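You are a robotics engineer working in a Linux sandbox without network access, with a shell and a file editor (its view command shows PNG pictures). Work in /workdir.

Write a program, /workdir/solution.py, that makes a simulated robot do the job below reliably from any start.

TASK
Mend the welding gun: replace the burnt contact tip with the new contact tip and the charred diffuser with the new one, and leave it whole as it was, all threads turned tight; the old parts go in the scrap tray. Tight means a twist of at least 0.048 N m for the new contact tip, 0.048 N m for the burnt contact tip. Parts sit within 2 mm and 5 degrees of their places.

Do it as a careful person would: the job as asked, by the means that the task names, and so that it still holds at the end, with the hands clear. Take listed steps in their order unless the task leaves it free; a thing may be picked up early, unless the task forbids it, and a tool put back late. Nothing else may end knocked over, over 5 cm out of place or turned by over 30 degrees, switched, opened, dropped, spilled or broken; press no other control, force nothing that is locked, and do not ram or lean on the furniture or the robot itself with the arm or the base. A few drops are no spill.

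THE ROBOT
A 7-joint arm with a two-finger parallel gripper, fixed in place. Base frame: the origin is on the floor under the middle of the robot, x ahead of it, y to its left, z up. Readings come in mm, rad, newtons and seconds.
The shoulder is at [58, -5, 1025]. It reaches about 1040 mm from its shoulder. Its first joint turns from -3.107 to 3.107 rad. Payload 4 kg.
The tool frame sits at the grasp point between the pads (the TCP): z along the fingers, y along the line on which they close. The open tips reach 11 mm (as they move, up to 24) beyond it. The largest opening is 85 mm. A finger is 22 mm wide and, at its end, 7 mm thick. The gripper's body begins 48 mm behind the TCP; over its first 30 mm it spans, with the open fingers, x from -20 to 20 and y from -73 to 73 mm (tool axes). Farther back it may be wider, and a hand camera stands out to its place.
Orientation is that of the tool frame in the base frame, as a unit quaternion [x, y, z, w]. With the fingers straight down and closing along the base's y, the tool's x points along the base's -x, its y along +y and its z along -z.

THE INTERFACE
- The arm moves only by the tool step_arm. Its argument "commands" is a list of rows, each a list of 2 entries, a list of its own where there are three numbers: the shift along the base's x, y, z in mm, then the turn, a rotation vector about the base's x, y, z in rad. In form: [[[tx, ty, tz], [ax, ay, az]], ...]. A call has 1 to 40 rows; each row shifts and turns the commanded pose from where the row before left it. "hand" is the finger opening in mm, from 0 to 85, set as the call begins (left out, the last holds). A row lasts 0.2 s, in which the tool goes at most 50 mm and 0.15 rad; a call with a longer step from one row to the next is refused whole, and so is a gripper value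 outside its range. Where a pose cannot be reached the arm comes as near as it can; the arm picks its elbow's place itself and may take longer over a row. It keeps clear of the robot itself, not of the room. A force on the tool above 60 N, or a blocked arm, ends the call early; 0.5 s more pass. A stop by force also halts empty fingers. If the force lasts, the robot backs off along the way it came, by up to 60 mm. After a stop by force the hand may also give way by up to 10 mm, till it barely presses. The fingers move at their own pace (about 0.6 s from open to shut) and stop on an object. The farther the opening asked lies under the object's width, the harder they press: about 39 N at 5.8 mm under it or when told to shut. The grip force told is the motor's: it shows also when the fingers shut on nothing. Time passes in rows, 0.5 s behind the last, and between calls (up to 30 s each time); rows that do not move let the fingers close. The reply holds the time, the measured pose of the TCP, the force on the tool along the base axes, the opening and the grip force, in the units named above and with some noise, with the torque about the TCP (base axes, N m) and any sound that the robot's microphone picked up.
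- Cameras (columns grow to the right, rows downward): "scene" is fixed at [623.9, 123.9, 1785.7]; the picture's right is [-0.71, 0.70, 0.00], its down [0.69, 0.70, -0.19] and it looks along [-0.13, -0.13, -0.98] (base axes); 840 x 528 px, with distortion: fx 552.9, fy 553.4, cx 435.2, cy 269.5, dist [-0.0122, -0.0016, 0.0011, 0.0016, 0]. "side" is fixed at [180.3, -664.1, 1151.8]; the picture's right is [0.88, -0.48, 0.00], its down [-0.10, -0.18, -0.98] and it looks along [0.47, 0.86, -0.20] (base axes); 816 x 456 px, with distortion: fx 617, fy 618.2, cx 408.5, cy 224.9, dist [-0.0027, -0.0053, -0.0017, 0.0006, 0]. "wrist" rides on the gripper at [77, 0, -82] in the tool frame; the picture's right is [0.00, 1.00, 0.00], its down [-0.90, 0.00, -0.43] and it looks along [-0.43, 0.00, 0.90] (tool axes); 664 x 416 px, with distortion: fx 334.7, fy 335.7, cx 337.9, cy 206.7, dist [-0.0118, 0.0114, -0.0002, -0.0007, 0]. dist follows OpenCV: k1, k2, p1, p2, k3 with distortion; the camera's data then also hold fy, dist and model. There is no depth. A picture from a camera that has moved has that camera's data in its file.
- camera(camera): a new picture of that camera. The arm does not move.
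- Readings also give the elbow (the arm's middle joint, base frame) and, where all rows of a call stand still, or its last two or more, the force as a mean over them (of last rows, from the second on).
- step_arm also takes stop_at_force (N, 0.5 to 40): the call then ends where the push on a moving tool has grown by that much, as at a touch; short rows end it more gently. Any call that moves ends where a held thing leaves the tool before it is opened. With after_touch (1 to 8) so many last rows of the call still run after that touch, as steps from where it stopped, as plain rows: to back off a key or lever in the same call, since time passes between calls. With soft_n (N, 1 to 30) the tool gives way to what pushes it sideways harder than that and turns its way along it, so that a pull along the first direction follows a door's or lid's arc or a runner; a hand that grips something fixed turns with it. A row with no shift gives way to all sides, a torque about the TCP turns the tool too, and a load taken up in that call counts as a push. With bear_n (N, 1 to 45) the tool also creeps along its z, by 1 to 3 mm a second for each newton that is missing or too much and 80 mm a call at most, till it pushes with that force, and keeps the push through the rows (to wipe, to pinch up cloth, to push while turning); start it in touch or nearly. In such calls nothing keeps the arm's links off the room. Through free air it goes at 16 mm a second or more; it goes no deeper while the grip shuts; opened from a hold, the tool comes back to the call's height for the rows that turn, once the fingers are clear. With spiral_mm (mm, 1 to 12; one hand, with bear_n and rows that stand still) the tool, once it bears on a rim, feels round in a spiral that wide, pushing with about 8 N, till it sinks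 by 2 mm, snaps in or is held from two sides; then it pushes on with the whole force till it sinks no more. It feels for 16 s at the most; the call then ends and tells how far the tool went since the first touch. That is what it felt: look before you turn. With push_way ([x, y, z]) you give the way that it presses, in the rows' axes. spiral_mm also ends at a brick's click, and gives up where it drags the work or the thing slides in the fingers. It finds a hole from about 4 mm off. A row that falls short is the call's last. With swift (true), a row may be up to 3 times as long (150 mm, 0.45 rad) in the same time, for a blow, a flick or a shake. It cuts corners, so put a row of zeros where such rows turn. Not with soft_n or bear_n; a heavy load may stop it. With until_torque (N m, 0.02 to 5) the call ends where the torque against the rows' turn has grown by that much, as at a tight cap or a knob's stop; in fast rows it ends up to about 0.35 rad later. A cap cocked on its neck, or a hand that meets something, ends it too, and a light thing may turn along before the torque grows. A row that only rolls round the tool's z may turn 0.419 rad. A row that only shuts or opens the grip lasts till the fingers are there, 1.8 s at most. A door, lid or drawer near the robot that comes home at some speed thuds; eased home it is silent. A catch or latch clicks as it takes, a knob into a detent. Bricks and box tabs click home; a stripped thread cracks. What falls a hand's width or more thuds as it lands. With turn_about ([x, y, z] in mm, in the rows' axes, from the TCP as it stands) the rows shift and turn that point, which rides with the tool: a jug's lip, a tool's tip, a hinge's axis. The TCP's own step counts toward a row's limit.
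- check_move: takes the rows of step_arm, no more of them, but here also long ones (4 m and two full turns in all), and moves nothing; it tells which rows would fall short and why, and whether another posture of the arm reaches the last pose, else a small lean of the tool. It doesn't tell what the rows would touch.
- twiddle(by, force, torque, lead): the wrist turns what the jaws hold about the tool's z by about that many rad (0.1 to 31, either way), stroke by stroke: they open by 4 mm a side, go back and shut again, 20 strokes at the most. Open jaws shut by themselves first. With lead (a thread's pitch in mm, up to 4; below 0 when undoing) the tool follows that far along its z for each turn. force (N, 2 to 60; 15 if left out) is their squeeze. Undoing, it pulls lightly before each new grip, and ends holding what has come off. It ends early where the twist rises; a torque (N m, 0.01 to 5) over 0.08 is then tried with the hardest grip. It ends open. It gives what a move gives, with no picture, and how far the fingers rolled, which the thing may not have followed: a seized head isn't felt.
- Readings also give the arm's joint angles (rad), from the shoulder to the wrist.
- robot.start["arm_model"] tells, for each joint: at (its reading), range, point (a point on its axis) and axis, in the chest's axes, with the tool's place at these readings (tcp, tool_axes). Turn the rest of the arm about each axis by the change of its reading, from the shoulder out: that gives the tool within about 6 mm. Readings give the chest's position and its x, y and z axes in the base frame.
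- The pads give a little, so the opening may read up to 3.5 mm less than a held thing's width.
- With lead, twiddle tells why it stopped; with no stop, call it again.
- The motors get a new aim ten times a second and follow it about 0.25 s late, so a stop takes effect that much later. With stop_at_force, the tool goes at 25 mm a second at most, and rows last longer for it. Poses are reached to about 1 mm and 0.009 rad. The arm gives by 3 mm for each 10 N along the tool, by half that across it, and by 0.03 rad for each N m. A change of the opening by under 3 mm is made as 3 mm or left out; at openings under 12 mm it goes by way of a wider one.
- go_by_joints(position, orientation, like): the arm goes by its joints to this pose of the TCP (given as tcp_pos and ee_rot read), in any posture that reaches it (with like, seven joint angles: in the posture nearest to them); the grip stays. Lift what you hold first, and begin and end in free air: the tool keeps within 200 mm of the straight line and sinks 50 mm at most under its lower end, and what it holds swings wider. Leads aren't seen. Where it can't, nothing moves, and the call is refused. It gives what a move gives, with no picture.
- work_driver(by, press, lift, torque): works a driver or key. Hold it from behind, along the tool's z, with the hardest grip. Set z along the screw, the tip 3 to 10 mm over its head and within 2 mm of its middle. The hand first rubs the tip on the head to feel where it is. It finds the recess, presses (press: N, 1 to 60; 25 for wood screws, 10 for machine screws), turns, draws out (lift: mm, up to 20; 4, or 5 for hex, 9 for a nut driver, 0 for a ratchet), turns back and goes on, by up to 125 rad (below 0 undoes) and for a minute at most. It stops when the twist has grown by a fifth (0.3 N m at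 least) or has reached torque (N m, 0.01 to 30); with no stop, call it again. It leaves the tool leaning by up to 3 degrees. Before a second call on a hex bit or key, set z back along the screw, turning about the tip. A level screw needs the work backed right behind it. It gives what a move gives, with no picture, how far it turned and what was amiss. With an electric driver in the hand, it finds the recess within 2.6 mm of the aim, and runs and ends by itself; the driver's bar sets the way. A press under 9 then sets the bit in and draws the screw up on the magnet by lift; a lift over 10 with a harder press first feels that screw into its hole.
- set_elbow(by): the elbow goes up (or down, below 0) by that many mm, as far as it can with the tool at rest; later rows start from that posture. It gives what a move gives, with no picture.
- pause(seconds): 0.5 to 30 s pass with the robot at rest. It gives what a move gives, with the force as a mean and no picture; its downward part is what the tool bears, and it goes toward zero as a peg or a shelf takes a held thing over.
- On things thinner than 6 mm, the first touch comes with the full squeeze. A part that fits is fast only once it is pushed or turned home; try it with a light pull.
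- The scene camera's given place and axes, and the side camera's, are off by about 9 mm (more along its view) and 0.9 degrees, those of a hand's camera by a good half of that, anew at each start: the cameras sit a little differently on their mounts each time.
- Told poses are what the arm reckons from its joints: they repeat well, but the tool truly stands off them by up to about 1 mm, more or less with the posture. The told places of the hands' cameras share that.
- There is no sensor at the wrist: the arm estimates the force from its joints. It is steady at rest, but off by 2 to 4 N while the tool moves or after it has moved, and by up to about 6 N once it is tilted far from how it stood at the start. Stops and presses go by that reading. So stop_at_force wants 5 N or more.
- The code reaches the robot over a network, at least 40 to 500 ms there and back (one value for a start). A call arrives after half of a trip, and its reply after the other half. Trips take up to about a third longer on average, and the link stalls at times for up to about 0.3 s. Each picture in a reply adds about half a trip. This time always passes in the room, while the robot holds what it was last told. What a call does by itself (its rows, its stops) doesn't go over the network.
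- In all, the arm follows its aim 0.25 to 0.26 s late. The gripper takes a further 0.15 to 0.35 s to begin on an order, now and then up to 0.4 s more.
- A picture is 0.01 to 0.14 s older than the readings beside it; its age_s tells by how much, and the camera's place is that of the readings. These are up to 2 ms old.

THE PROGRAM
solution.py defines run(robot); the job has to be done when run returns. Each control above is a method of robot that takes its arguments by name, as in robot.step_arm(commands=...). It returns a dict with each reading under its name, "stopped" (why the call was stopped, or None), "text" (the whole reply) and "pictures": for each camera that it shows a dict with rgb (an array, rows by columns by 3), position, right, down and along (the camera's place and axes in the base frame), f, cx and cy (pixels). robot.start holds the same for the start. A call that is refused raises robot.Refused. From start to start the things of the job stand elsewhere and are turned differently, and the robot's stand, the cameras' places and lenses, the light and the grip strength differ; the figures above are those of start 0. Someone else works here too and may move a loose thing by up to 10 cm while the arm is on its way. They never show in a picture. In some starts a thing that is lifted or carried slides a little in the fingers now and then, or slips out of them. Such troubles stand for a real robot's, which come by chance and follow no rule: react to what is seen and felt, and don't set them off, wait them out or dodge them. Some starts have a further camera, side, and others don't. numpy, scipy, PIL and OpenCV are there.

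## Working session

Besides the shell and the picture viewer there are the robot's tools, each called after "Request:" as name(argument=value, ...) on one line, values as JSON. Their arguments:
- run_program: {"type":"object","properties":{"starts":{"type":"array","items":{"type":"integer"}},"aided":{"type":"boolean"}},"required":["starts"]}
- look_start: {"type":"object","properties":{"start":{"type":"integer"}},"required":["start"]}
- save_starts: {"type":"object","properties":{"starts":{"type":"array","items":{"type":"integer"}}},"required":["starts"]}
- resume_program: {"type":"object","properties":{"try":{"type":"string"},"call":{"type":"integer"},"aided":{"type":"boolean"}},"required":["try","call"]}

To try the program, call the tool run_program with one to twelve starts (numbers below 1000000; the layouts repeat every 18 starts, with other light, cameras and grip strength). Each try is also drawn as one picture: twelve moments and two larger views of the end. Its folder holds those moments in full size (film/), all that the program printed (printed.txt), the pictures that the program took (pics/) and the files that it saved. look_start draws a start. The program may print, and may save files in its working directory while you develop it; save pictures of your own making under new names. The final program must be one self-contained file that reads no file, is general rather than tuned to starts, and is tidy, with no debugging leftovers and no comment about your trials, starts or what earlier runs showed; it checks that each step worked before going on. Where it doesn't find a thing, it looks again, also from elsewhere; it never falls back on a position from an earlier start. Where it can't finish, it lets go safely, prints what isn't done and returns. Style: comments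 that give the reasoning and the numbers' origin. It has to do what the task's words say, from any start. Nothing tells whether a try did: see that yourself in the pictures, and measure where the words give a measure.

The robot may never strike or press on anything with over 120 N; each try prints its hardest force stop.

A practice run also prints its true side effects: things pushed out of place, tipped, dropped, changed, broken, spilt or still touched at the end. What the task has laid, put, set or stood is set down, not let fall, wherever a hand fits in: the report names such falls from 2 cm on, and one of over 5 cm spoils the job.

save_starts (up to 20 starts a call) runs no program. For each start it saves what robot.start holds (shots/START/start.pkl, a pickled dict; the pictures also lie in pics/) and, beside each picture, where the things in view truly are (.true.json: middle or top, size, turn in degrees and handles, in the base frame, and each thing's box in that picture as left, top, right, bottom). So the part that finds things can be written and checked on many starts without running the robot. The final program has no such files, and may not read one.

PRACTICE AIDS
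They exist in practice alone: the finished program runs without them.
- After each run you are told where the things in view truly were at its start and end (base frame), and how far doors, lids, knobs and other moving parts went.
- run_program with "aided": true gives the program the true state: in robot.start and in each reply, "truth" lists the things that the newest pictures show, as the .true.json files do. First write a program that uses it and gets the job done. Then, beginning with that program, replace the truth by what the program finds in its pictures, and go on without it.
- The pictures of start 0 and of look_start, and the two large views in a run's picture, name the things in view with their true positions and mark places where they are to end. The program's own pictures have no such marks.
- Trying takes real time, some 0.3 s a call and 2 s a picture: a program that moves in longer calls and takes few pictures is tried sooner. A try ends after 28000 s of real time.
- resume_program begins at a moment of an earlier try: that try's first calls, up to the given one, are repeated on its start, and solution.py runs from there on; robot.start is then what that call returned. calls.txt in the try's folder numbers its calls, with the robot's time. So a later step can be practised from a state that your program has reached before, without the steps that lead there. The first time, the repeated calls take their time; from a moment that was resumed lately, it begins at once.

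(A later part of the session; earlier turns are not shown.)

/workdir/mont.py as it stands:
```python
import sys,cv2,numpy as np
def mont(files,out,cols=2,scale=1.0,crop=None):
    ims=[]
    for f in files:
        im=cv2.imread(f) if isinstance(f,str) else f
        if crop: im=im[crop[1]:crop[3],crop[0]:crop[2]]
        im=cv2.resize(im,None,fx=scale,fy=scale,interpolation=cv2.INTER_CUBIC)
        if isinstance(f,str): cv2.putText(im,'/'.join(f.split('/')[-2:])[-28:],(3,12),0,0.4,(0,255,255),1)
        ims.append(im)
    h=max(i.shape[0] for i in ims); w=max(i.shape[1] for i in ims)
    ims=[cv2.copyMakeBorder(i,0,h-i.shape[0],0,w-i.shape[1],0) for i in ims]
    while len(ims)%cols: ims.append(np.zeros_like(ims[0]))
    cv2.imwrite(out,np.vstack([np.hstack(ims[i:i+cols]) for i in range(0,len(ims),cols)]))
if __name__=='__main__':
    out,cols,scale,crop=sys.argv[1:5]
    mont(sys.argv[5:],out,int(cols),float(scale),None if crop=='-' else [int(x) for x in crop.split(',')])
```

Request:
run_program(starts=[27,28,29,30,31,32,33,34,35], aided=true)

```text
start 27: the program ran to its end; ended at 34 s after 23 calls; force stops 0; side effects: none; picture: runs/012_start27/film.png
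truly, at the start (base frame, mm): new diffuser middle [542.0, 8.0, 751.0], turned 83.0 degrees; new contact tip middle [603.0, -33.0, 746.0], turned -169.0 degrees; gas nozzle middle [630.0, 50.0, 874.0], turned -90.0 degrees; burnt contact tip middle [630.0, 50.0, 892.0], turned -90.0 degrees; scrap tray top [488.0, 306.0, 744.0], turned -107.0 degrees; scrap tray middle [488.0, 306.0, 754.0], turned -107.0 degrees
truly, at the end (base frame, mm): new diffuser middle [542.0, 8.0, 751.0], turned 83.0 degrees; new contact tip middle [603.0, -33.0, 746.0], turned -169.0 degrees; gas nozzle middle [630.0, 50.0, 874.0], turned -90.0 degrees; burnt contact tip middle [630.0, 50.0, 892.0], turned -90.0 degrees; scrap tray top [488.0, 306.0, 744.0], turned -107.0 degrees; leaflet middle [881.0, -6.0, 873.0], turned -108.0 degrees; scrap tray middle [488.0, 306.0, 754.0], turned -107.0 degrees

start 28: the program ran to its end; ended at 40 s after 23 calls; force stops 0; side effects: none; picture: runs/012_start28/film.png
truly, at the start (base frame, mm): new diffuser middle [476.0, -66.0, 751.0], turned 162.0 degrees; new contact tip middle [607.0, 18.0, 746.0], turned -7.0 degrees; gas nozzle middle [680.0, 150.0, 874.0], turned -90.0 degrees; burnt contact tip middle [680.0, 150.0, 892.0], turned -90.0 degrees; scrap tray top [536.0, 376.0, 744.0], turned -71.0 degrees
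truly, at the end (base frame, mm): new diffuser middle [476.0, -66.0, 751.0], turned 162.0 degrees; new contact tip middle [607.0, 18.0, 746.0], turned -7.0 degrees; gas nozzle middle [680.0, 150.0, 874.0], turned -90.0 degrees; burnt contact tip middle [680.0, 150.0, 892.0], turned -90.0 degrees; scrap tray top [536.0, 376.0, 744.0], turned -71.0 degrees

start 29: the program ran to its end; ended at 37 s after 23 calls; force stops 0; side effects: none; picture: runs/012_start29/film.png
truly, at the start (base frame, mm): new diffuser middle [753.0, -14.0, 751.0], turned -159.0 degrees; new contact tip middle [533.0, 94.0, 746.0], turned -5.0 degrees; gas nozzle middle [630.0, 50.0, 874.0], turned -90.0 degrees; burnt contact tip middle [630.0, 50.0, 892.0], turned -90.0 degrees; scrap tray top [483.0, 308.0, 744.0], turned -69.0 degrees; scrap tray middle [483.0, 308.0, 754.0], turned -69.0 degrees
truly, at the end (base frame, mm): new diffuser middle [753.0, -14.0, 751.0], turned -159.0 degrees; new contact tip middle [533.0, 94.0, 746.0], turned -5.0 degrees; gas nozzle middle [630.0, 50.0, 874.0], turned -90.0 degrees; burnt contact tip middle [630.0, 50.0, 892.0], turned -90.0 degrees; scrap tray top [483.0, 308.0, 744.0], turned -69.0 degrees; leaflet middle [890.0, -3.0, 873.0], turned -92.0 degrees

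start 30: the program ran to its end; ended at 34 s after 23 calls; force stops 0; side effects: none; picture: runs/012_start30/film.png
truly, at the start (base frame, mm): new diffuser middle [761.0, 10.0, 751.0], turned -59.0 degrees; new contact tip middle [602.0, -111.0, 746.0], turned 87.0 degrees; gas nozzle middle [680.0, 150.0, 874.0], turned -90.0 degrees; burnt contact tip middle [680.0, 150.0, 892.0], turned -90.0 degrees; scrap tray top [573.0, 365.0, 744.0], turned -123.0 degrees
truly, at the end (base frame, mm): new diffuser middle [761.0, 10.0, 751.0], turned -59.0 degrees; new contact tip middle [602.0, -111.0, 746.0], turned 87.0 degrees; gas nozzle middle [680.0, 150.0, 874.0], turned -90.0 degrees; burnt contact tip middle [680.0, 150.0, 892.0], turned -90.0 degrees; scrap tray top [573.0, 365.0, 744.0], turned -123.0 degrees; leaflet middle [962.0, 149.0, 873.0], turned -95.0 degrees; nozzle gel tin middle [1020.0, -300.0, 775.0], turned -90.0 degrees
new diffuser out of reach, approached as far as the arm can: row 5 (row 5: joint 1 at its end (1 is at the shoulder); short by 12.0 m

start 31: the program ran to its end; ended at 32 s after 23 calls; force stops 0; side effects: none; picture: runs/012_start31/film.png
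truly, at the start (base frame, mm): new diffuser middle [528.0, 148.0, 751.0], turned 56.0 degrees; new contact tip middle [769.0, -55.0, 746.0], turned -116.0 degrees; gas nozzle middle [630.0, 50.0, 874.0], turned -90.0 degrees; burnt contact tip middle [630.0, 50.0, 892.0], turned -90.0 degrees; scrap tray top [479.0, 304.0, 744.0], turned -108.0 degrees
truly, at the end (base frame, mm): new diffuser middle [528.0, 148.0, 751.0], turned 56.0 degrees; new contact tip middle [769.0, -55.0, 746.0], turned -116.0 degrees; gas nozzle middle [630.0, 50.0, 874.0], turned -90.0 degrees; scrap tray top [479.0, 304.0, 744.0], turned -108.0 degrees; scrap tray middle [479.0, 304.0, 754.0], turned -108.0 degrees; leaflet middle [912.0, 47.0, 873.0], turned -90.0 degrees
new contact tip out of reach, approached as far as the arm can: row 11 (row 11: joint 1, 4 at its end (1 is at the shoulder); short by 9

start 32: the program ran to its end; ended at 41 s after 23 calls; force stops 0; side effects: none; picture: runs/012_start32/film.png
truly, at the start (base frame, mm): new diffuser middle [637.0, -198.0, 751.0], turned -133.0 degrees; new contact tip middle [470.0, -39.0, 746.0], turned -18.0 degrees; gas nozzle middle [580.0, 50.0, 874.0], turned -90.0 degrees; burnt contact tip middle [580.0, 50.0, 892.0], turned -90.0 degrees; scrap tray top [465.0, 211.0, 744.0], turned -105.0 degrees; scrap tray middle [465.0, 211.0, 754.0], turned -105.0 degrees
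truly, at the end (base frame, mm): new diffuser middle [637.0, -198.0, 751.0], turned -133.0 degrees; new contact tip middle [470.0, -39.0, 746.0], turned -18.0 degrees; gas nozzle middle [580.0, 50.0, 874.0], turned -90.0 degrees; burnt contact tip middle [580.0, 50.0, 892.0], turned -90.0 degrees; scrap tray top [465.0, 211.0, 744.0], turned -105.0 degrees; leaflet middle [798.0, 81.0, 873.0], turned -95.0 degrees; nozzle gel tin middle [920.0, -400.0, 775.0], turned -90.0 degrees

start 33: the program ran to its end; ended at 36 s after 23 calls; force stops 0; side effects: none; picture: runs/012_start33/film.png
truly, at the start (base frame, mm): new diffuser middle [526.0, -38.0, 751.0], turned -9.0 degrees; new contact tip middle [458.0, 129.0, 746.0], turned 18.0 degrees; gas nozzle middle [580.0, 150.0, 874.0], turned -90.0 degrees; burnt contact tip middle [580.0, 150.0, 892.0], turned -90.0 degrees; scrap tray top [432.0, 285.0, 744.0], turned -67.0 degrees; scrap tray middle [432.0, 285.0, 754.0], turned -67.0 degrees
truly, at the end (base frame, mm): new diffuser middle [526.0, -38.0, 751.0], turned -9.0 degrees; new contact tip middle [458.0, 129.0, 746.0], turned 18.0 degrees; gas nozzle middle [580.0, 150.0, 874.0], turned -90.0 degrees; burnt contact tip middle [580.0, 150.0, 892.0], turned -90.0 degrees; scrap tray top [432.0, 285.0, 744.0], turned -67.0 degrees; scrap tray middle [432.0, 285.0, 754.0], turned -67.0 degrees; leaflet middle [885.0, 156.0, 873.0], turned -93.0 degrees

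start 34: the program ran to its end; ended at 40 s after 23 calls; force stops 0; side effects: none; picture: runs/012_start34/film.png
truly, at the start (base frame, mm): new diffuser middle [670.0, 158.0, 751.0], turned -145.0 degrees; new contact tip middle [630.0, -162.0, 746.0], turned 169.0 degrees; gas nozzle middle [580.0, 150.0, 874.0], turned -90.0 degrees; burnt contact tip middle [580.0, 150.0, 892.0], turned -90.0 degrees; scrap tray top [474.0, 418.0, 744.0], turned -54.0 degrees
truly, at the end (base frame, mm): new diffuser middle [670.0, 158.0, 751.0], turned -145.0 degrees; new contact tip middle [630.0, -162.0, 746.0], turned 169.0 degrees; gas nozzle middle [580.0, 150.0, 874.0], turned -90.0 degrees; burnt contact tip middle [580.0, 150.0, 892.0], turned -90.0 degrees; scrap tray top [474.0, 418.0, 744.0], turned -54.0 degrees; leaflet middle [862.0, 116.0, 873.0], turned -77.0 degrees; scrap tray middle [474.0, 418.0, 754.0], turned -54.0 degrees

start 35: the program ran to its end; ended at 32 s after 23 calls; force stops 0; side effects: none; picture: runs/012_start35/film.png
truly, at the start (base frame, mm): new diffuser middle [548.0, 86.0, 751.0], turned 9.0 degrees; new contact tip middle [626.0, 142.0, 746.0], turned 176.0 degrees; gas nozzle middle [680.0, 150.0, 874.0], turned -90.0 degrees; burnt contact tip middle [680.0, 150.0, 892.0], turned -90.0 degrees; scrap tray top [563.0, 351.0, 744.0], turned -83.0 degrees
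truly, at the end (base frame, mm): new diffuser middle [548.0, 86.0, 751.0], turned 9.0 degrees; new contact tip middle [626.0, 142.0, 746.0], turned 176.0 degrees; gas nozzle middle [680.0, 150.0, 874.0], turned -90.0 degrees; burnt contact tip middle [680.0, 150.0, 892.0], turned -90.0 degrees; scrap tray top [563.0, 351.0, 744.0], turned -83.0 degrees; scrap tray middle [563.0, 351.0, 754.0], turned -83.0 degrees; leaflet middle [961.0, 65.0, 873.0], turned -105.0 degrees
```

```bash
cd /workdir; mkdir -p data; for d in runs/011_start* runs/012_start*; do n=${d##*start}; cp $d/data.pkl data/$n.pkl; done; python3 - <<'EOF'
import pickle,cv2,numpy as np
from mont import mont
D=pickle.load(open('data/29.pkl','rb'))
mont([v[1]['rgb'][...,::-1].copy() for v in D['views'][:9]],'v/a.png',3,0.8)
for n in (30,31):
    D=pickle.load(open(f'data/{n}.pkl','rb'))
    for v in D['views'][-4:]: print(n,v[0],v[2],v[4])
ims=[]
for n in range(18,36):
    D=pickle.load(open(f'data/{n}.pkl','rb')); ims.append(D['views'][7][1]['rgb'][...,::-1].copy())
mont(ims,'v/b.png',6,0.4)
EOF
```

```text
30 noz [680.4, 149.5, 964.6] [3.007, -1.127, 1.765, 0.777, 1.122, 1.756, -0.641]
30 noz [680.0, 148.9, 964.9] [3.002, -1.173, 1.627, 0.78, 1.246, 1.812, 0.901]
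30 new contact tip [601.6, -112.1, 964.7] [2.346, -1.04, 1.672, 1.241, 1.037, 1.653, -0.435]
30 new diffuser [751.1, 2.3, 963.8] [3.077, -1.229, 1.883, 0.101, 1.225, 1.883, -0.033]
31 noz [629.9, 49.3, 965.1] [2.738, -0.883, 2.073, 1.154, 0.749, 1.487, -0.531]
31 noz [630.5, 49.2, 965.1] [2.684, -1.018, 1.773, 1.154, 0.988, 1.627, 0.915]
31 new contact tip [750.0, -42.2, 964.7] [3.025, -1.223, 2.077, 0.077, 1.042, 1.881, 0.258]
31 new diffuser [526.8, 148.7, 964.4] [2.759, -0.773, 1.923, 1.501, 0.731, 1.374, -0.881]
```

View /workdir/v/a.png

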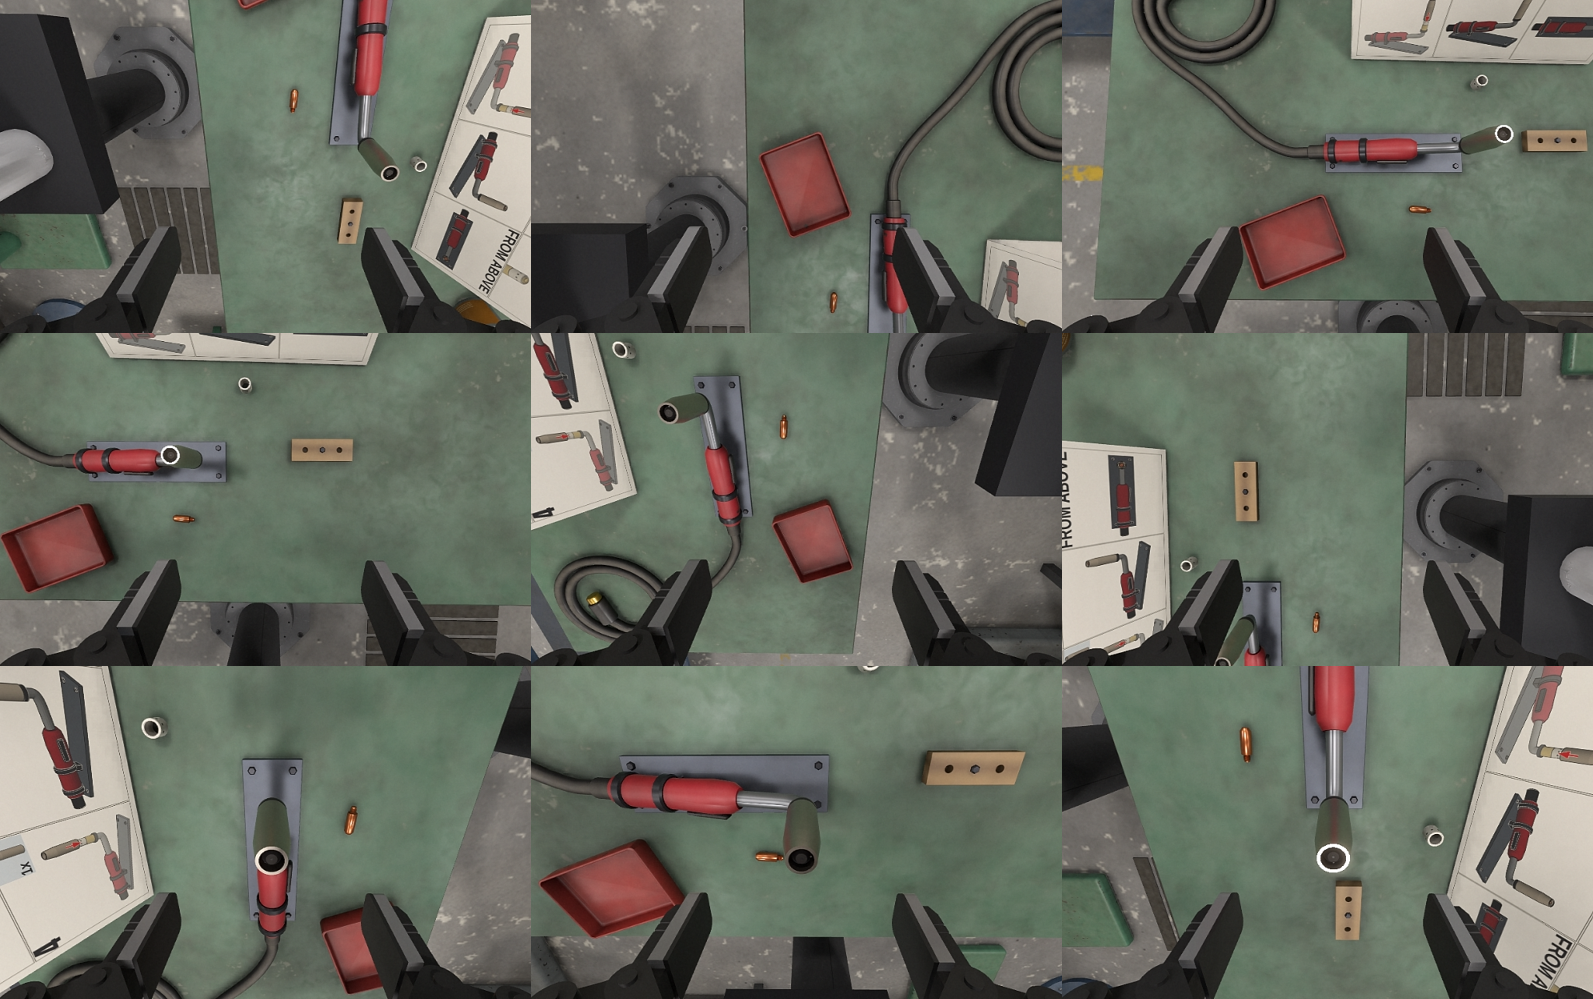

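View /workdir/v/b.png

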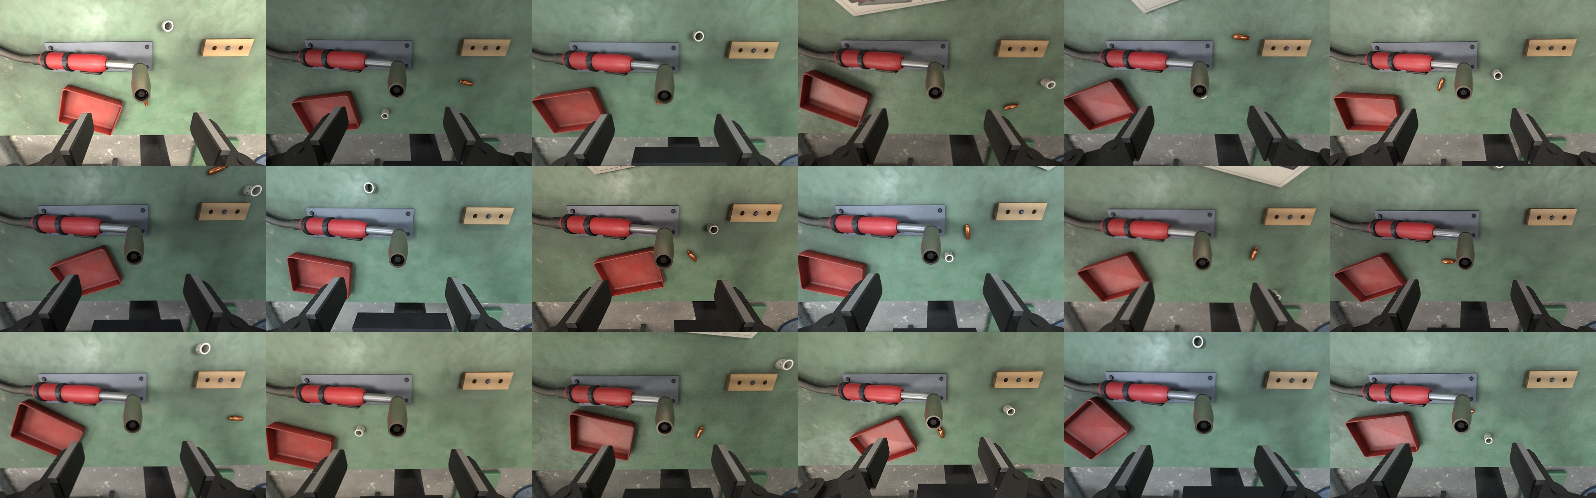

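```bash
cd /workdir; python3 - <<'EOF'
import pickle,numpy as np
for n in range(18,36):
    D=pickle.load(open(f'data/{n}.pkl','rb'))
    q=[D['start']['joint angles']]+[v[4] for v in D['views']]
    print(n,' '.join('%.1f/%.1f/%.1f'%tuple(a[:3]) for a in q[:8]))
D=pickle.load(open(f'data/30.pkl','rb')); print(D['start']['arm_model'])
EOF
```

```text
18 -0.4/0.2/0.3 -0.1/0.3/-0.0 0.1/0.3/-0.2 -0.6/0.3/-0.5 0.2/0.3/-0.6 -0.1/0.6/-1.1 -0.4/0.5/-1.1 -0.1/1.0/-0.9
19 0.7/0.2/-0.0 0.4/0.3/0.3 0.6/0.4/0.2 1.1/0.3/0.6 0.4/0.2/0.7 0.9/0.5/1.1 0.7/0.5/1.2 0.6/0.8/0.9
20 1.9/-0.4/1.2 2.7/-0.5/2.2 3.0/-0.6/2.1 3.0/-0.3/2.1 2.1/-0.4/1.8 2.8/-0.4/2.3 2.6/-0.4/2.4 2.8/-0.6/2.4
21 1.3/0.1/0.2 0.7/0.4/0.7 0.8/0.4/0.6 1.4/0.4/1.2 0.6/0.3/1.0 1.0/0.6/1.5 0.8/0.7/1.6 0.6/1.1/1.2
22 0.7/0.2/-0.0 0.5/0.3/0.3 0.6/0.4/0.2 1.1/0.3/0.6 0.4/0.2/0.7 0.9/0.5/1.1 0.7/0.5/1.2 0.5/1.0/0.9
23 0.6/0.2/-0.0 0.4/0.3/0.3 0.6/0.4/0.2 1.1/0.3/0.6 0.4/0.2/0.7 0.9/0.5/1.1 0.7/0.5/1.2 0.7/0.9/0.9
24 -0.2/0.2/0.5 0.1/0.3/0.2 0.3/0.3/0.1 -0.4/0.2/-0.3 0.3/0.3/-0.4 -0.0/0.5/-0.9 -0.3/0.4/-0.8 -0.3/0.7/-0.7
25 1.9/-0.5/1.2 2.7/-0.5/2.1 3.0/-0.6/2.0 3.0/-0.3/2.1 2.1/-0.4/1.8 2.8/-0.4/2.3 2.6/-0.4/2.4 2.7/-0.5/2.4
26 0.8/0.2/0.0 0.5/0.3/0.4 0.6/0.4/0.3 1.2/0.3/0.7 0.4/0.2/0.8 0.9/0.5/1.2 0.7/0.5/1.3 0.9/0.8/1.0
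27 0.2/0.4/-0.5 0.1/0.3/-0.1 0.3/0.4/-0.3 0.7/0.2/0.1 0.1/0.2/0.3 0.6/0.4/0.6 0.5/0.4/0.8 0.4/0.7/0.6
28 -0.0/0.2/0.5 0.1/0.3/0.2 0.3/0.3/0.1 -0.3/0.2/-0.2 0.4/0.3/-0.3 0.0/0.5/-0.8 -0.3/0.4/-0.8 0.1/0.9/-0.6
29 0.8/0.1/-0.0 0.5/0.3/0.4 0.7/0.4/0.3 1.2/0.3/0.7 0.4/0.2/0.8 0.9/0.5/1.2 0.7/0.5/1.2 0.5/0.8/0.9
30 2.0/-0.7/1.3 2.7/-0.5/2.0 3.0/-0.6/2.0 3.0/-0.3/2.1 2.1/-0.4/1.8 2.8/-0.4/2.3 2.6/-0.4/2.5 3.0/-1.1/2.0
31 2.0/-0.4/1.2 2.7/-0.5/2.1 3.0/-0.6/2.1 3.0/-0.3/2.1 2.1/-0.4/1.8 2.8/-0.4/2.3 2.6/-0.4/2.5 2.9/-0.8/2.4
32 0.4/0.2/0.7 0.3/0.3/0.4 0.4/0.3/0.3 -0.2/0.2/-0.0 0.5/0.2/-0.2 0.1/0.5/-0.6 -0.1/0.4/-0.5 -0.2/0.6/-0.5
33 1.2/0.1/-0.0 0.6/0.4/0.5 0.7/0.4/0.4 1.3/0.3/0.9 0.5/0.3/0.9 1.0/0.6/1.3 0.8/0.6/1.4 0.8/0.8/1.2
34 -0.2/0.0/0.3 -0.0/0.3/0.0 0.2/0.3/-0.1 -0.5/0.2/-0.4 0.3/0.3/-0.5 -0.1/0.6/-1.0 -0.4/0.5/-1.0 -0.1/0.8/-0.9
35 2.1/-0.5/1.2 2.7/-0.5/2.1 3.0/-0.6/2.0 3.0/-0.3/2.1 2.1/-0.4/1.8 2.8/-0.4/2.3 2.6/-0.4/2.4 3.0/-1.1/2.0
{'at': [1.95285, -0.66741, 1.28317, 1.54409, 0.64961, 1.76976, 2.54678], 'range': [[-3.05433, 3.05433], [-2.19911, 2.19911], [-3.05433, 3.05433], [0.03491, 2.53073], [-3.05433, 3.05433], [-2.04204, 2.04204], [-3.05433, 3.05433]], 'point': [[60.0, 0.0, -128.4], [65.0, 2.0, 0.0], [119.5, -116.5, 165.2], [164.5, -233.5, 334.2], [330.4, -115.4, 379.0], [416.4, -57.1, 399.8], [416.1, -57.0, 232.3]], 'axis': [[0.0, 0.0, 1.0], [-0.9279, -0.3728, 0.0], [-0.2308, 0.5744, -0.7854], [-0.544, 0.5931, 0.5936], [-0.8126, -0.5487, -0.1965], [-0.5597, 0.8287, 0.0006], [0.0012, 0.0001, 1.0]], 'slides': [False, False, False, False, False, False, False], 'tcp': [415.9, -57.0, 90.3], 'tool_axes': [[-1.0, 0.0008, 0.0012], [0.0008, 1.0, -0.0001], [-0.0012, -0.0001, -1.0]]}
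```

```bash
cd /workdir
cat > cal.py <<'EOF'
import pickle,cv2,numpy as np,itertools,time,sys
from scipy.spatial.transform import Rotation as Rot
from scipy.optimize import least_squares
class View:
    def __init__(s,p):
        s.rgb=p['rgb']; s.K=np.array([[p['f'],0,p['cx']],[0,p.get('fy',p['f']),p['cy']],[0,0,1.]]); s.dist=np.array(p.get('dist',np.zeros(5)),float)
        s.R0=Rot.from_matrix(np.column_stack([p['right'],p['down'],p['along']])).as_matrix(); s.p0=np.array(p['position'],float); s.set(np.zeros(6))
    def set(s,m):
        s.R=s.R0@Rot.from_rotvec(m[3:6]).as_matrix(); s.p=s.p0+s.R0@m[:3]
    def norm(s,px):
        n=cv2.undistortPoints(np.array(px,float).reshape(-1,1,2),s.K,s.dist).reshape(-1,2); return np.column_stack([n,np.ones(len(n))])
    def proj(s,P):
        c=(P-s.p)@s.R; x=c[...,0]/c[...,2]; y=c[...,1]/c[...,2]; r=x*x+y*y; k1,k2,p1,p2,k3=s.dist
        g=1+r*(k1+r*(k2+r*k3))
        return np.stack([(x*g+2*p1*x*y+p2*(r+2*x*x))*s.K[0,0]+s.K[0,2],(y*g+p1*(r+2*y*y)+2*p2*x*y)*s.K[1,1]+s.K[1,2]],-1)
def feats(v):
    g=np.log(cv2.GaussianBlur(v.rgb.astype('f4').mean(2),(0,0),0.7)+8)
    g=g-cv2.GaussianBlur(g,(0,0),12)
    g=(128+110*np.tanh(g/0.2)).astype('u1')
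    k,d=cv2.SIFT_create(1500,contrastThreshold=0.015,enable_precise_upscale=True).detectAndCompute(g,None)
    return v.norm([x.pt for x in k]),d,np.array([x.size for x in k])
def meet(pa,ra,pb,rb):
    n=np.cross(ra,rb); nn=(n*n).sum(1)+1e-12; d=pb-pa
    ta=(np.cross(d,rb)*n).sum(1)/nn; tb=(np.cross(d,ra)*n).sum(1)/nn
    gap=(d*n).sum(1)/np.sqrt(nn)
    return (pa+ta[:,None]*ra+pb+tb[:,None]*rb)/2,gap,ta,tb,np.sqrt(nn)
def calib(V):
    F=[feats(v) for v in V]; I=[];J=[];A=[];B=[];S=[]
    bf=cv2.BFMatcher()
    for i,j in itertools.combinations(range(len(V)),2):
        m=[a for a,b in bf.knnMatch(F[i][1],F[j][1],k=2) if a.distance<0.8*b.distance]
        for a in m: I.append(i);J.append(j);A.append(F[i][0][a.queryIdx]);B.append(F[j][0][a.trainIdx]);S.append(F[i][2][a.queryIdx])
    I,J,A,B,S=map(np.array,(I,J,A,B,S))
    def geo(m):
        for v in V: v.set(m)
        R=np.array([v.R for v in V]); P=np.array([v.p for v in V])
        ra=np.einsum('nij,nj->ni',R[I],A); rb=np.einsum('nij,nj->ni',R[J],B)
        return P[I],ra,P[J],rb
    X,gap,ta,tb,sn=meet(*geo(np.zeros(6)))
    ok=(ta>150)&(tb>150)&(ta<900)&(tb<900)&(np.abs(gap)<25)&(sn>0.15)&(S<14)
    I,J,A,B=I[ok],J[ok],A[ok],B[ok]
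    def res(m):
        X,gap,ta,tb,sn=meet(*geo(m)); return gap/np.hypot(ta,tb)*335
    m=np.zeros(6); sc=np.array([1,1,1,.003,.003,.003])
    for s in (3,1,0.5): m=least_squares(res,m,loss='cauchy',f_scale=s,x_scale=sc).x
    X,gap,ta,tb,sn=meet(*geo(m)); good=np.abs(res(m))<1
    z=X[good,2]; h=z[np.argmax((np.abs(z[:,None]-z)<2.5).sum(1))]; m1=m.copy()
    flat=good&(np.abs(X[:,2]-h)<3.5)
    def res2(m):
        pa,ra,pb,rb=geo(m); X,gap,ta,tb,sn=meet(pa,ra,pb,rb); w=335/np.hypot(ta,tb)
        da=pa+ra*((m[6]-pa[:,2])/ra[:,2])[:,None]-pb-rb*((m[6]-pb[:,2])/rb[:,2])[:,None]
        return np.concatenate([(gap*w)[good&~flat],(da[:,:2]*w[:,None])[flat].ravel()])
    m=least_squares(res2,np.r_[m,h],loss='cauchy',f_scale=.5,x_scale=np.r_[sc,1]).x
    r=res2(m)
    return m1,m,good.sum(),flat.sum(),np.median(np.abs(r)),h
if __name__=='__main__':
  np.set_printoptions(precision=1,suppress=True,linewidth=200); M={}
  for n in range(18,36):
    D=pickle.load(open(f'data/{n}.pkl','rb')); V=[View(v[1]) for v in D['views'][:9]]; t=time.time()
    m1,m,g,f,r,h=calib(V); M[n]=(m1,m)
    _,m6,g6,f6,_,_=calib(V[:6])
    print(n,m1[:3],m[:3],np.degrees(m[3:6]).round(2).tolist(),'h %.1f %.1f'%(h,m[6]),g,f,'%.2f'%r,'| scan only',(m6-m)[[0,1,2,6]],g6,f6)
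  pickle.dump(M,open('mounts.pkl','wb'))
EOF
time python3 cal.py
```

```text
18 [-4.7 -3.5  1.2] [-4.7 -3.6  1.3] [-0.35, -0.53, 0.27] h 740.3 739.9 908 369 0.25 | scan only [0.7 0.4 0.4 0.1] 565 290
19 [ 4.9  2.6 -1. ] [ 5.   2.6 -1.1] [0.27, 0.04, -0.15] h 740.8 740.8 997 521 0.22 | scan only [ 0.3  0.3  0.4 -0.5] 659 406
20 [ 1.2 -2.5  4.8] [ 1.2 -2.5  4.6] [0.44, 0.62, -0.02] h 739.8 740.0 1489 614 0.23 | scan only [ 0.2  0.4  0.3 -0.6] 916 400
21 [-2.3  0.3  0.2] [-2.2  0.2  0.2] [0.02, -0.27, -0.62] h 752.8 754.2 438 73 0.24 | scan only [-0.9  0.1 -0.1 -0. ] 203 37
22 [-1.7  2.2 -2.7] [-1.6  2.3 -2.7] [0.21, 0.16, -0.13] h 752.7 753.2 468 81 0.28 | scan only [ -1.5   0.   -0.  -14. ] 215 56
23 [ 1.3 -0.5 -4.5] [ 1.3 -0.3 -4.7] [0.1, -0.1, 0.34] h 740.3 740.7 573 152 0.23 | scan only [-0.2 -0.2  0.1 -0.6] 322 112
24 [2.7 2.6 6.5] [2.6 2.6 6.4] [-0.05, 0.01, 0.24] h 741.4 742.1 1038 430 0.22 | scan only [ 0.2  0.3  0.3 -0.3] 618 292
25 [5.3 1.7 0.7] [5.7 1.3 1. ] [0.68, -0.24, -0.09] h 743.3 742.8 846 278 0.33 | scan only [ 1.2  0.4 -0.9  1.5] 527 183
26 [ 3.6 -3.7  9.1] [ 3.6 -3.9  9.1] [-0.52, 0.1, 0.05] h 739.8 739.1 789 198 0.25 | scan only [ 0.5 -0.4  0.1 -0.5] 468 150
27 [0.6 3.  6.4] [0.6 3.  6.3] [0.18, 0.03, 0.0] h 740.0 739.5 834 316 0.26 | scan only [ 0.4 -0.6  0.3 -0.7] 511 243
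28 [-2.3 -5.6 -0.7] [-2.2 -5.7 -0.7] [0.35, -0.33, -0.34] h 739.3 739.0 578 107 0.34 | scan only [ 0.5 -1.2  1.4 -2.4] 344 108
29 [ 1.7 -5.  -6.6] [ 1.8 -5.3 -6.9] [0.1, -0.76, -0.21] h 740.2 740.1 1198 517 0.20 | scan only [ 0.2 -0.1  0.1 -0.2] 775 416
30 [ 1.8 -0.  -1.2] [ 1.8 -0.1 -1.1] [-0.23, 0.56, 0.52] h 741.9 742.2 990 674 0.24 | scan only [ 0.1  0.  -0.2  0.4] 770 593
31 [ 2.1 -5.1  6.6] [ 2.1 -5.2  6.6] [-0.01, 0.42, 0.21] h 740.2 740.1 1275 722 0.23 | scan only [ 0.2  0.3  0.  -0.1] 858 565
32 [ 3.  -2.8  0.8] [ 2.8 -2.7  0.6] [0.46, 0.51, 0.38] h 861.2 861.3 835 109 0.23 | scan only [-0.1  0.2  0.4 -8.5] 510 81
33 [ 0.6  2.  -9.7] [ 0.7  1.8 -9.6] [0.07, -0.28, 0.18] h 740.9 740.6 863 306 0.21 | scan only [ 0.2 -0.1 -0.3  0.7] 458 169
34 [-3.8 -2.1  6.6] [-3.9 -2.2  6.5] [-0.11, 0.2, -0.11] h 740.3 740.3 1109 465 0.26 | scan only [ 0.5  0.3  0.3 -0.8] 663 344
35 [ 4.8 -1.2  1.3] [ 5.  -1.2  1.2] [0.06, -0.29, 0.38] h 741.0 741.4 385 117 0.27 | scan only [-0.5  0.1  0.2 -0.1] 228 81
real	0m36.584s
user	1m0.192s
sys	0m0.740s
```

```bash
cd /workdir; cat > fing.py <<'EOF'
from cal import *
from scipy.ndimage import gaussian_filter1d
M=pickle.load(open('mounts.pkl','rb'))
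for n in range(18,36):
    D=pickle.load(open(f'data/{n}.pkl','rb')); o=[]
    for k in (3,7):
        tag,p,tcp,q,_=D['views'][k]; v=View(p); v.set(M[n][0]); R=Rot.from_quat(q).as_matrix()
        def samp(x,y,z):
            P=np.array(tcp)+np.stack(np.broadcast_arrays(x,y,z),-1)@R.T; u=v.proj(P).astype('f4')
            return np.log(cv2.remap(v.rgb.astype('f4')+5,u[...,0],u[...,1],1))
        ys=np.arange(-4,4,.05); zs=np.arange(6,16,.05); r=[]
        for s in (-1,1):
            g=samp(11.,s*np.linspace(45,48,5)[:,None],zs[None]).mean(0); g=np.linalg.norm(gaussian_filter1d(g,5,axis=0,order=1),axis=1); r.append(zs[g.argmax()])
            g=samp(11.,s*(49.5+ys[None]),np.linspace(5.5,8.5,5)[:,None]).mean(0); g=np.linalg.norm(gaussian_filter1d(g,5,axis=0,order=1),axis=1); r.append(s*(49.5+ys[g.argmax()]))
        o.append('ztip %.1f %.1f ymid %.2f half %.1f'%(r[0],r[2],(r[1]+r[3])/2,(r[3]-r[1])/2))
    print(n,' | '.join(o))
EOF
python3 fing.py
```

```text
18 ztip 6.8 7.6 ymid -1.25 half 47.0 | ztip 6.9 7.2 ymid 0.95 half 49.4
19 ztip 7.3 6.5 ymid 0.65 half 49.1 | ztip 7.5 7.4 ymid 0.65 half 49.2
20 ztip 9.1 9.1 ymid 0.12 half 49.6 | ztip 8.9 7.4 ymid 0.85 half 49.5
21 ztip 8.9 8.5 ymid 1.85 half 47.6 | ztip 8.4 8.6 ymid -1.62 half 51.4
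22 ztip 7.8 7.3 ymid 1.12 half 46.9 | ztip 6.5 6.4 ymid -2.52 half 50.5
23 ztip 8.3 8.1 ymid 1.02 half 46.9 | ztip 7.5 6.6 ymid -0.85 half 49.4
24 ztip 6.7 7.4 ymid -1.40 half 47.2 | ztip 7.1 6.8 ymid -0.87 half 51.3
25 ztip 15.6 6.3 ymid -0.57 half 49.3 | ztip 6.4 7.2 ymid -1.25 half 51.6
26 ztip 9.1 9.5 ymid -2.17 half 47.9 | ztip 9.9 9.3 ymid -1.92 half 47.7
27 ztip 6.6 6.5 ymid 0.97 half 49.1 | ztip 6.7 6.6 ymid 0.87 half 49.0
28 ztip 9.2 9.2 ymid -0.07 half 50.3 | ztip 9.4 8.7 ymid -1.95 half 47.7
29 ztip 6.4 6.3 ymid 0.27 half 48.4 | ztip 6.4 7.1 ymid 0.47 half 48.6
30 ztip 6.5 6.4 ymid 1.52 half 47.9 | ztip 6.3 14.1 ymid 0.42 half 47.8
31 ztip 6.7 6.6 ymid 0.82 half 49.1 | ztip 7.4 7.0 ymid 0.90 half 49.0
32 ztip 7.9 8.9 ymid -1.25 half 47.0 | ztip 8.2 8.3 ymid -1.30 half 47.1
33 ztip 6.4 12.1 ymid 0.87 half 48.5 | ztip 6.5 6.3 ymid 2.62 half 50.2
34 ztip 6.7 6.4 ymid -0.02 half 48.7 | ztip 6.5 6.6 ymid -0.07 half 48.4
35 ztip 7.0 6.4 ymid -1.05 half 51.2 | ztip 6.4 6.4 ymid 0.87 half 49.0
```

```bash
cd /workdir; cat > fing.py <<'EOF'
from cal import *
from mont import mont
M=pickle.load(open('mounts.pkl','rb')); ims=[]
for n in range(18,36):
    D=pickle.load(open(f'data/{n}.pkl','rb')); o=[]
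    tag,p,tcp,q,_=D['views'][8]; v=View(p); v.set(M[n][0]); R=Rot.from_quat(q).as_matrix()
    ys=np.r_[np.arange(-54,-38,.125),np.arange(38,54,.125)]; zs=np.arange(16,0,-.125)
    P=np.array(tcp)+np.stack(np.broadcast_arrays(11.,ys[None],zs[:,None]),-1)@R.T; u=v.proj(P).astype('f4')
    im=cv2.remap(v.rgb[...,::-1].copy(),u[...,0],u[...,1],2); im=(255*(im/255.)**.6).astype('u1')
    for y in (-49.5,-42.5,42.5,49.5): im[::4,np.abs(ys-y).argmin()]=(0,0,255)
    im[np.abs(zs-11).argmin(),::4]=(0,0,255); cv2.putText(im,str(n),(110,12),0,.4,(0,255,255))
    ims.append(im)
mont(ims,'v/a.png',6)
EOF
python3 fing.py
```

```text
(no output)
```

View /workdir/v/a.png

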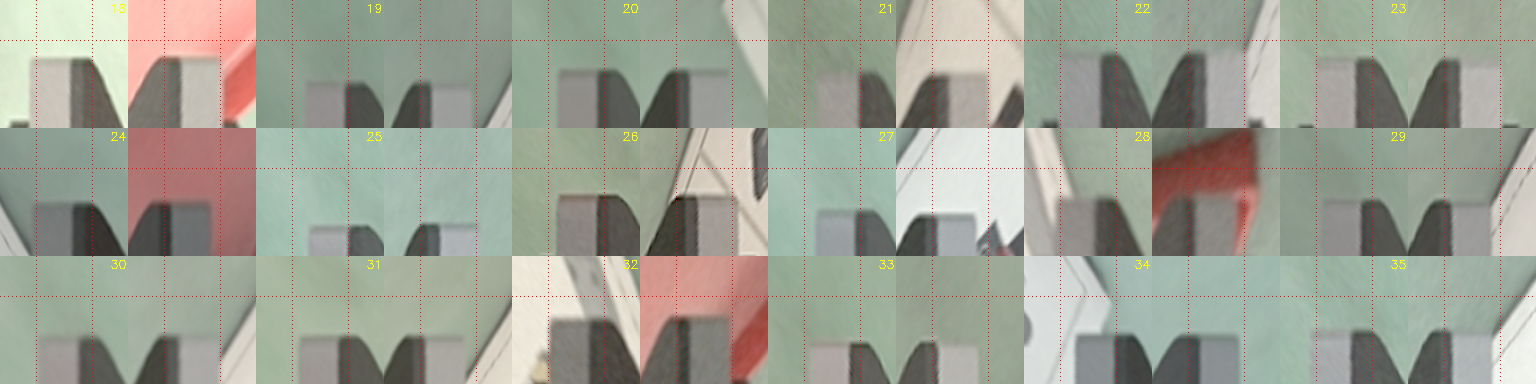

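```bash
cd /workdir; cat > fing.py <<'EOF'
from cal import *
from mont import mont
M=pickle.load(open('mounts.pkl','rb')); ims=[]
for n in (29,18):
    D=pickle.load(open(f'data/{n}.pkl','rb')); o=[]
    im=np.mean([v[1]['rgb'][...,::-1] for v in D['views'][:6]],0); im=(255*(im/255.)**.6).astype('u1')
    tag,p,tcp,q,_=D['views'][3]; v=View(p); v.set(M[n][0]); R=Rot.from_quat(q).as_matrix()
    im=cv2.resize(im,None,fx=4,fy=4,interpolation=cv2.INTER_CUBIC)
    for s in (-1,1):
        for x,y,z in itertools.product((11,-11),(42.5,49.5),(11,-26.5)):
            u=(v.proj(np.array(tcp)+R@[x,s*y,z])+.5)*4-.5; cv2.circle(im,tuple(u.round().astype(int).tolist()),2,(0,0,255) if x>0 else (255,0,0),-1)
    ims.append(im[4*245:4*416,4*50:4*250])
mont(ims,'v/a.png',2)
for n in range(18,36,3):
    D=pickle.load(open(f'data/{n}.pkl','rb')); s=D['start']; R=Rot.from_quat(s['ee_rot']).as_matrix(); p=s['pictures']['wrist']
    print(n,(R.T@(p['position']-s['tcp_pos'])).round(1),(R.T@p['along']).round(3),p['f'],p['cx'],p['cy'],s['gripper_width'])
EOF
python3 fing.py
```

```text
18 [ 76.7  -0.8 -82. ] [-0.43  -0.001  0.903] 334.7 337.9 206.7 85.1
21 [ 75.8  -0.  -82. ] [-0.431  0.001  0.902] 334.7 337.9 206.7 85.3
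24 [ 75.9  -0.5 -81.9] [-0.432 -0.002  0.902] 334.7 337.9 206.7 85.3
27 [ 76.9  -1.  -81.9] [-0.432 -0.001  0.902] 334.7 337.9 206.7 85.3
30 [ 77.6   0.5 -81.6] [-0.431  0.001  0.902] 334.7 337.9 206.7 85.1
33 [ 77.8  -0.5 -81.9] [-0.43  -0.001  0.903] 334.7 337.9 206.7 85.3
```

View /workdir/v/a.png

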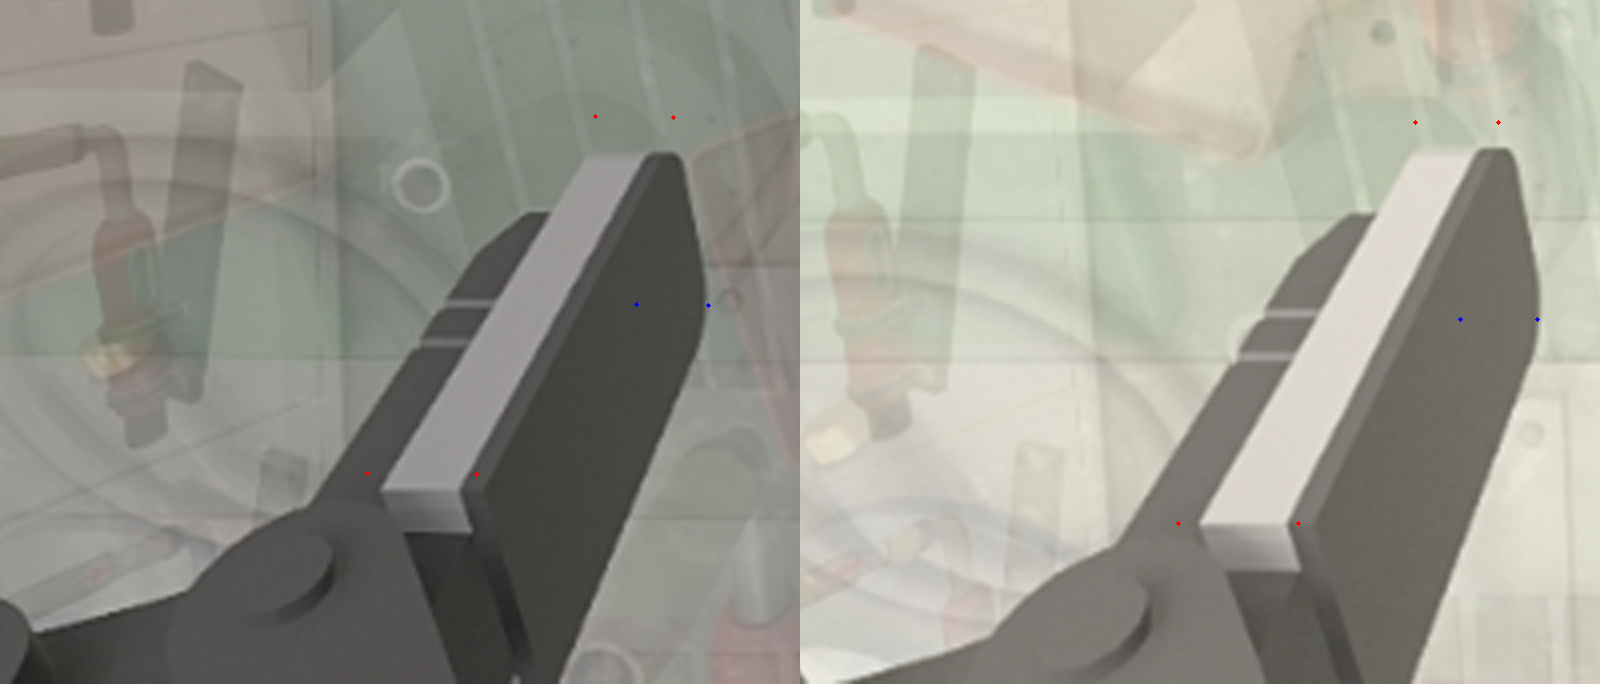

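```bash
cd /workdir; python3 - <<'EOF'
from cal import *
np.set_printoptions(precision=1,suppress=True,linewidth=200)
for n in (18,21,30,33):
    D=pickle.load(open(f'data/{n}.pkl','rb')); o=[]
    for tag,p,tcp,q,_ in D['views'][:9]:
        R=Rot.from_quat(q).as_matrix(); o.append(R.T@(p['position']-tcp))
    print(n,*o)
EOF
```

```text
18 [ 77.6  -0.4 -81.7] [ 78.1  -0.1 -81.5] [ 77.2   0.6 -81.7] [ 77.1   1.1 -81.5] [ 76.1   0.3 -81.7] [ 76.6  -0.2 -81.6] [ 75.8   0.5 -82.3] [ 77.1   0.9 -81.9] [ 77.9  -0.4 -81.9]
21 [ 77.1   0.6 -81.7] [ 76.8   1.1 -81.9] [ 78.   -0.1 -81.5] [ 78.1  -0.5 -81.7] [ 77.   -1.4 -81.9] [ 76.8  -0.9 -82. ] [ 77.   -0.9 -81.8] [ 77.8   0.5 -81.7] [ 76.6   1.  -81.8]
30 [ 77.2  -0.6 -81.8] [ 77.6   0.  -81.6] [ 76.7  -0.8 -82.1] [ 76.8  -0.7 -81.8] [ 76.6   0.2 -81.5] [ 76.6   0.2 -81.9] [ 76.5   0.5 -81.5] [ 76.3  -0.3 -81.8] [ 77.6  -0.2 -82. ]
33 [ 76.5  -0.8 -81.6] [ 76.   -0.6 -82.4] [ 76.8   0.2 -81.7] [ 76.1   0.  -82.1] [ 77.3   0.7 -81.8] [ 77.1   0.6 -81.7] [ 77.6   0.6 -81.7] [ 76.4   0.7 -81.8] [ 76.4  -0.4 -81.7]
```

```bash
cd /workdir; cat > cal2.py <<'EOF'
from cal import *
np.set_printoptions(precision=1,suppress=True,linewidth=200); M=pickle.load(open('mounts.pkl','rb')); M2={}
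for n in range(18,36):
    D=pickle.load(open(f'data/{n}.pkl','rb')); V=[View(v[1]) for v in D['views'][:9]]
    m1,m,g,f,r,h=calib(V)
    for v,(tag,p,tcp,q,_) in zip(V,D['views']): v.p0=np.array(tcp)+Rot.from_quat(q).apply([77,0,-81.8])
    k1,k,g2,f2,r2,h2=calib(V); M2[n]=(k1,k)
    print(n,'cam',m1[:3],g,'%.3f %.1f'%(r,m[6]),'| tcp',k1[:3],g2,'%.3f %.1f'%(r2,k[6]))
pickle.dump(M2,open('mounts2.pkl','wb'))
EOF
python3 cal2.py
```

```text
18 cam [-4.7 -3.5  1.2] 908 0.249 739.9 | tcp [-4.4 -2.8  1.1] 906 0.260 739.6
19 cam [ 4.9  2.6 -1. ] 997 0.217 740.8 | tcp [ 4.9  2.2 -0.8] 1001 0.208 740.5
20 cam [ 1.2 -2.5  4.8] 1489 0.235 740.0 | tcp [ 1.9 -2.2  4.8] 1496 0.245 739.7
21 cam [-2.3  0.3  0.2] 438 0.235 754.2 | tcp [-2.   0.4 -0.1] 428 0.227 754.1
22 cam [-1.7  2.2 -2.7] 468 0.276 753.2 | tcp [-1.8  2.5 -2.7] 465 0.246 752.7
23 cam [ 1.3 -0.5 -4.5] 573 0.235 740.7 | tcp [ 1.5 -0.5 -4.9] 567 0.238 740.8
24 cam [2.7 2.6 6.5] 1038 0.218 742.1 | tcp [3.  3.1 5.4] 1037 0.221 742.4
25 cam [5.3 1.7 0.7] 846 0.326 742.8 | tcp [5.2 1.3 0.4] 855 0.321 741.8
26 cam [ 3.6 -3.7  9.1] 789 0.254 739.1 | tcp [ 3.8 -3.5  8. ] 789 0.279 739.8
27 cam [0.6 3.  6.4] 834 0.256 739.5 | tcp [0.7 2.9 7.1] 848 0.248 739.2
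28 cam [-2.3 -5.6 -0.7] 578 0.339 739.0 | tcp [-1.9 -5.3 -1.4] 573 0.362 740.0
29 cam [ 1.7 -5.  -6.6] 1198 0.202 740.1 | tcp [ 1.9 -5.1 -6.6] 1200 0.243 739.7
30 cam [ 1.8 -0.  -1.2] 990 0.238 742.2 | tcp [ 2.1  0.4 -1.8] 988 0.242 742.5
31 cam [ 2.1 -5.1  6.6] 1275 0.226 740.1 | tcp [ 2.1 -5.3  7.4] 1271 0.234 739.3
32 cam [ 3.  -2.8  0.8] 835 0.232 861.3 | tcp [ 2.8 -2.5  0.3] 843 0.277 861.5
33 cam [ 0.6  2.  -9.7] 863 0.205 740.6 | tcp [ 1.   1.4 -8.9] 873 0.218 739.6
34 cam [-3.8 -2.1  6.6] 1109 0.261 740.3 | tcp [-3.8 -1.9  6.7] 1109 0.275 740.0
35 cam [ 4.8 -1.2  1.3] 385 0.267 741.4 | tcp [ 4.7 -0.9  1.4] 383 0.280 741.3
```

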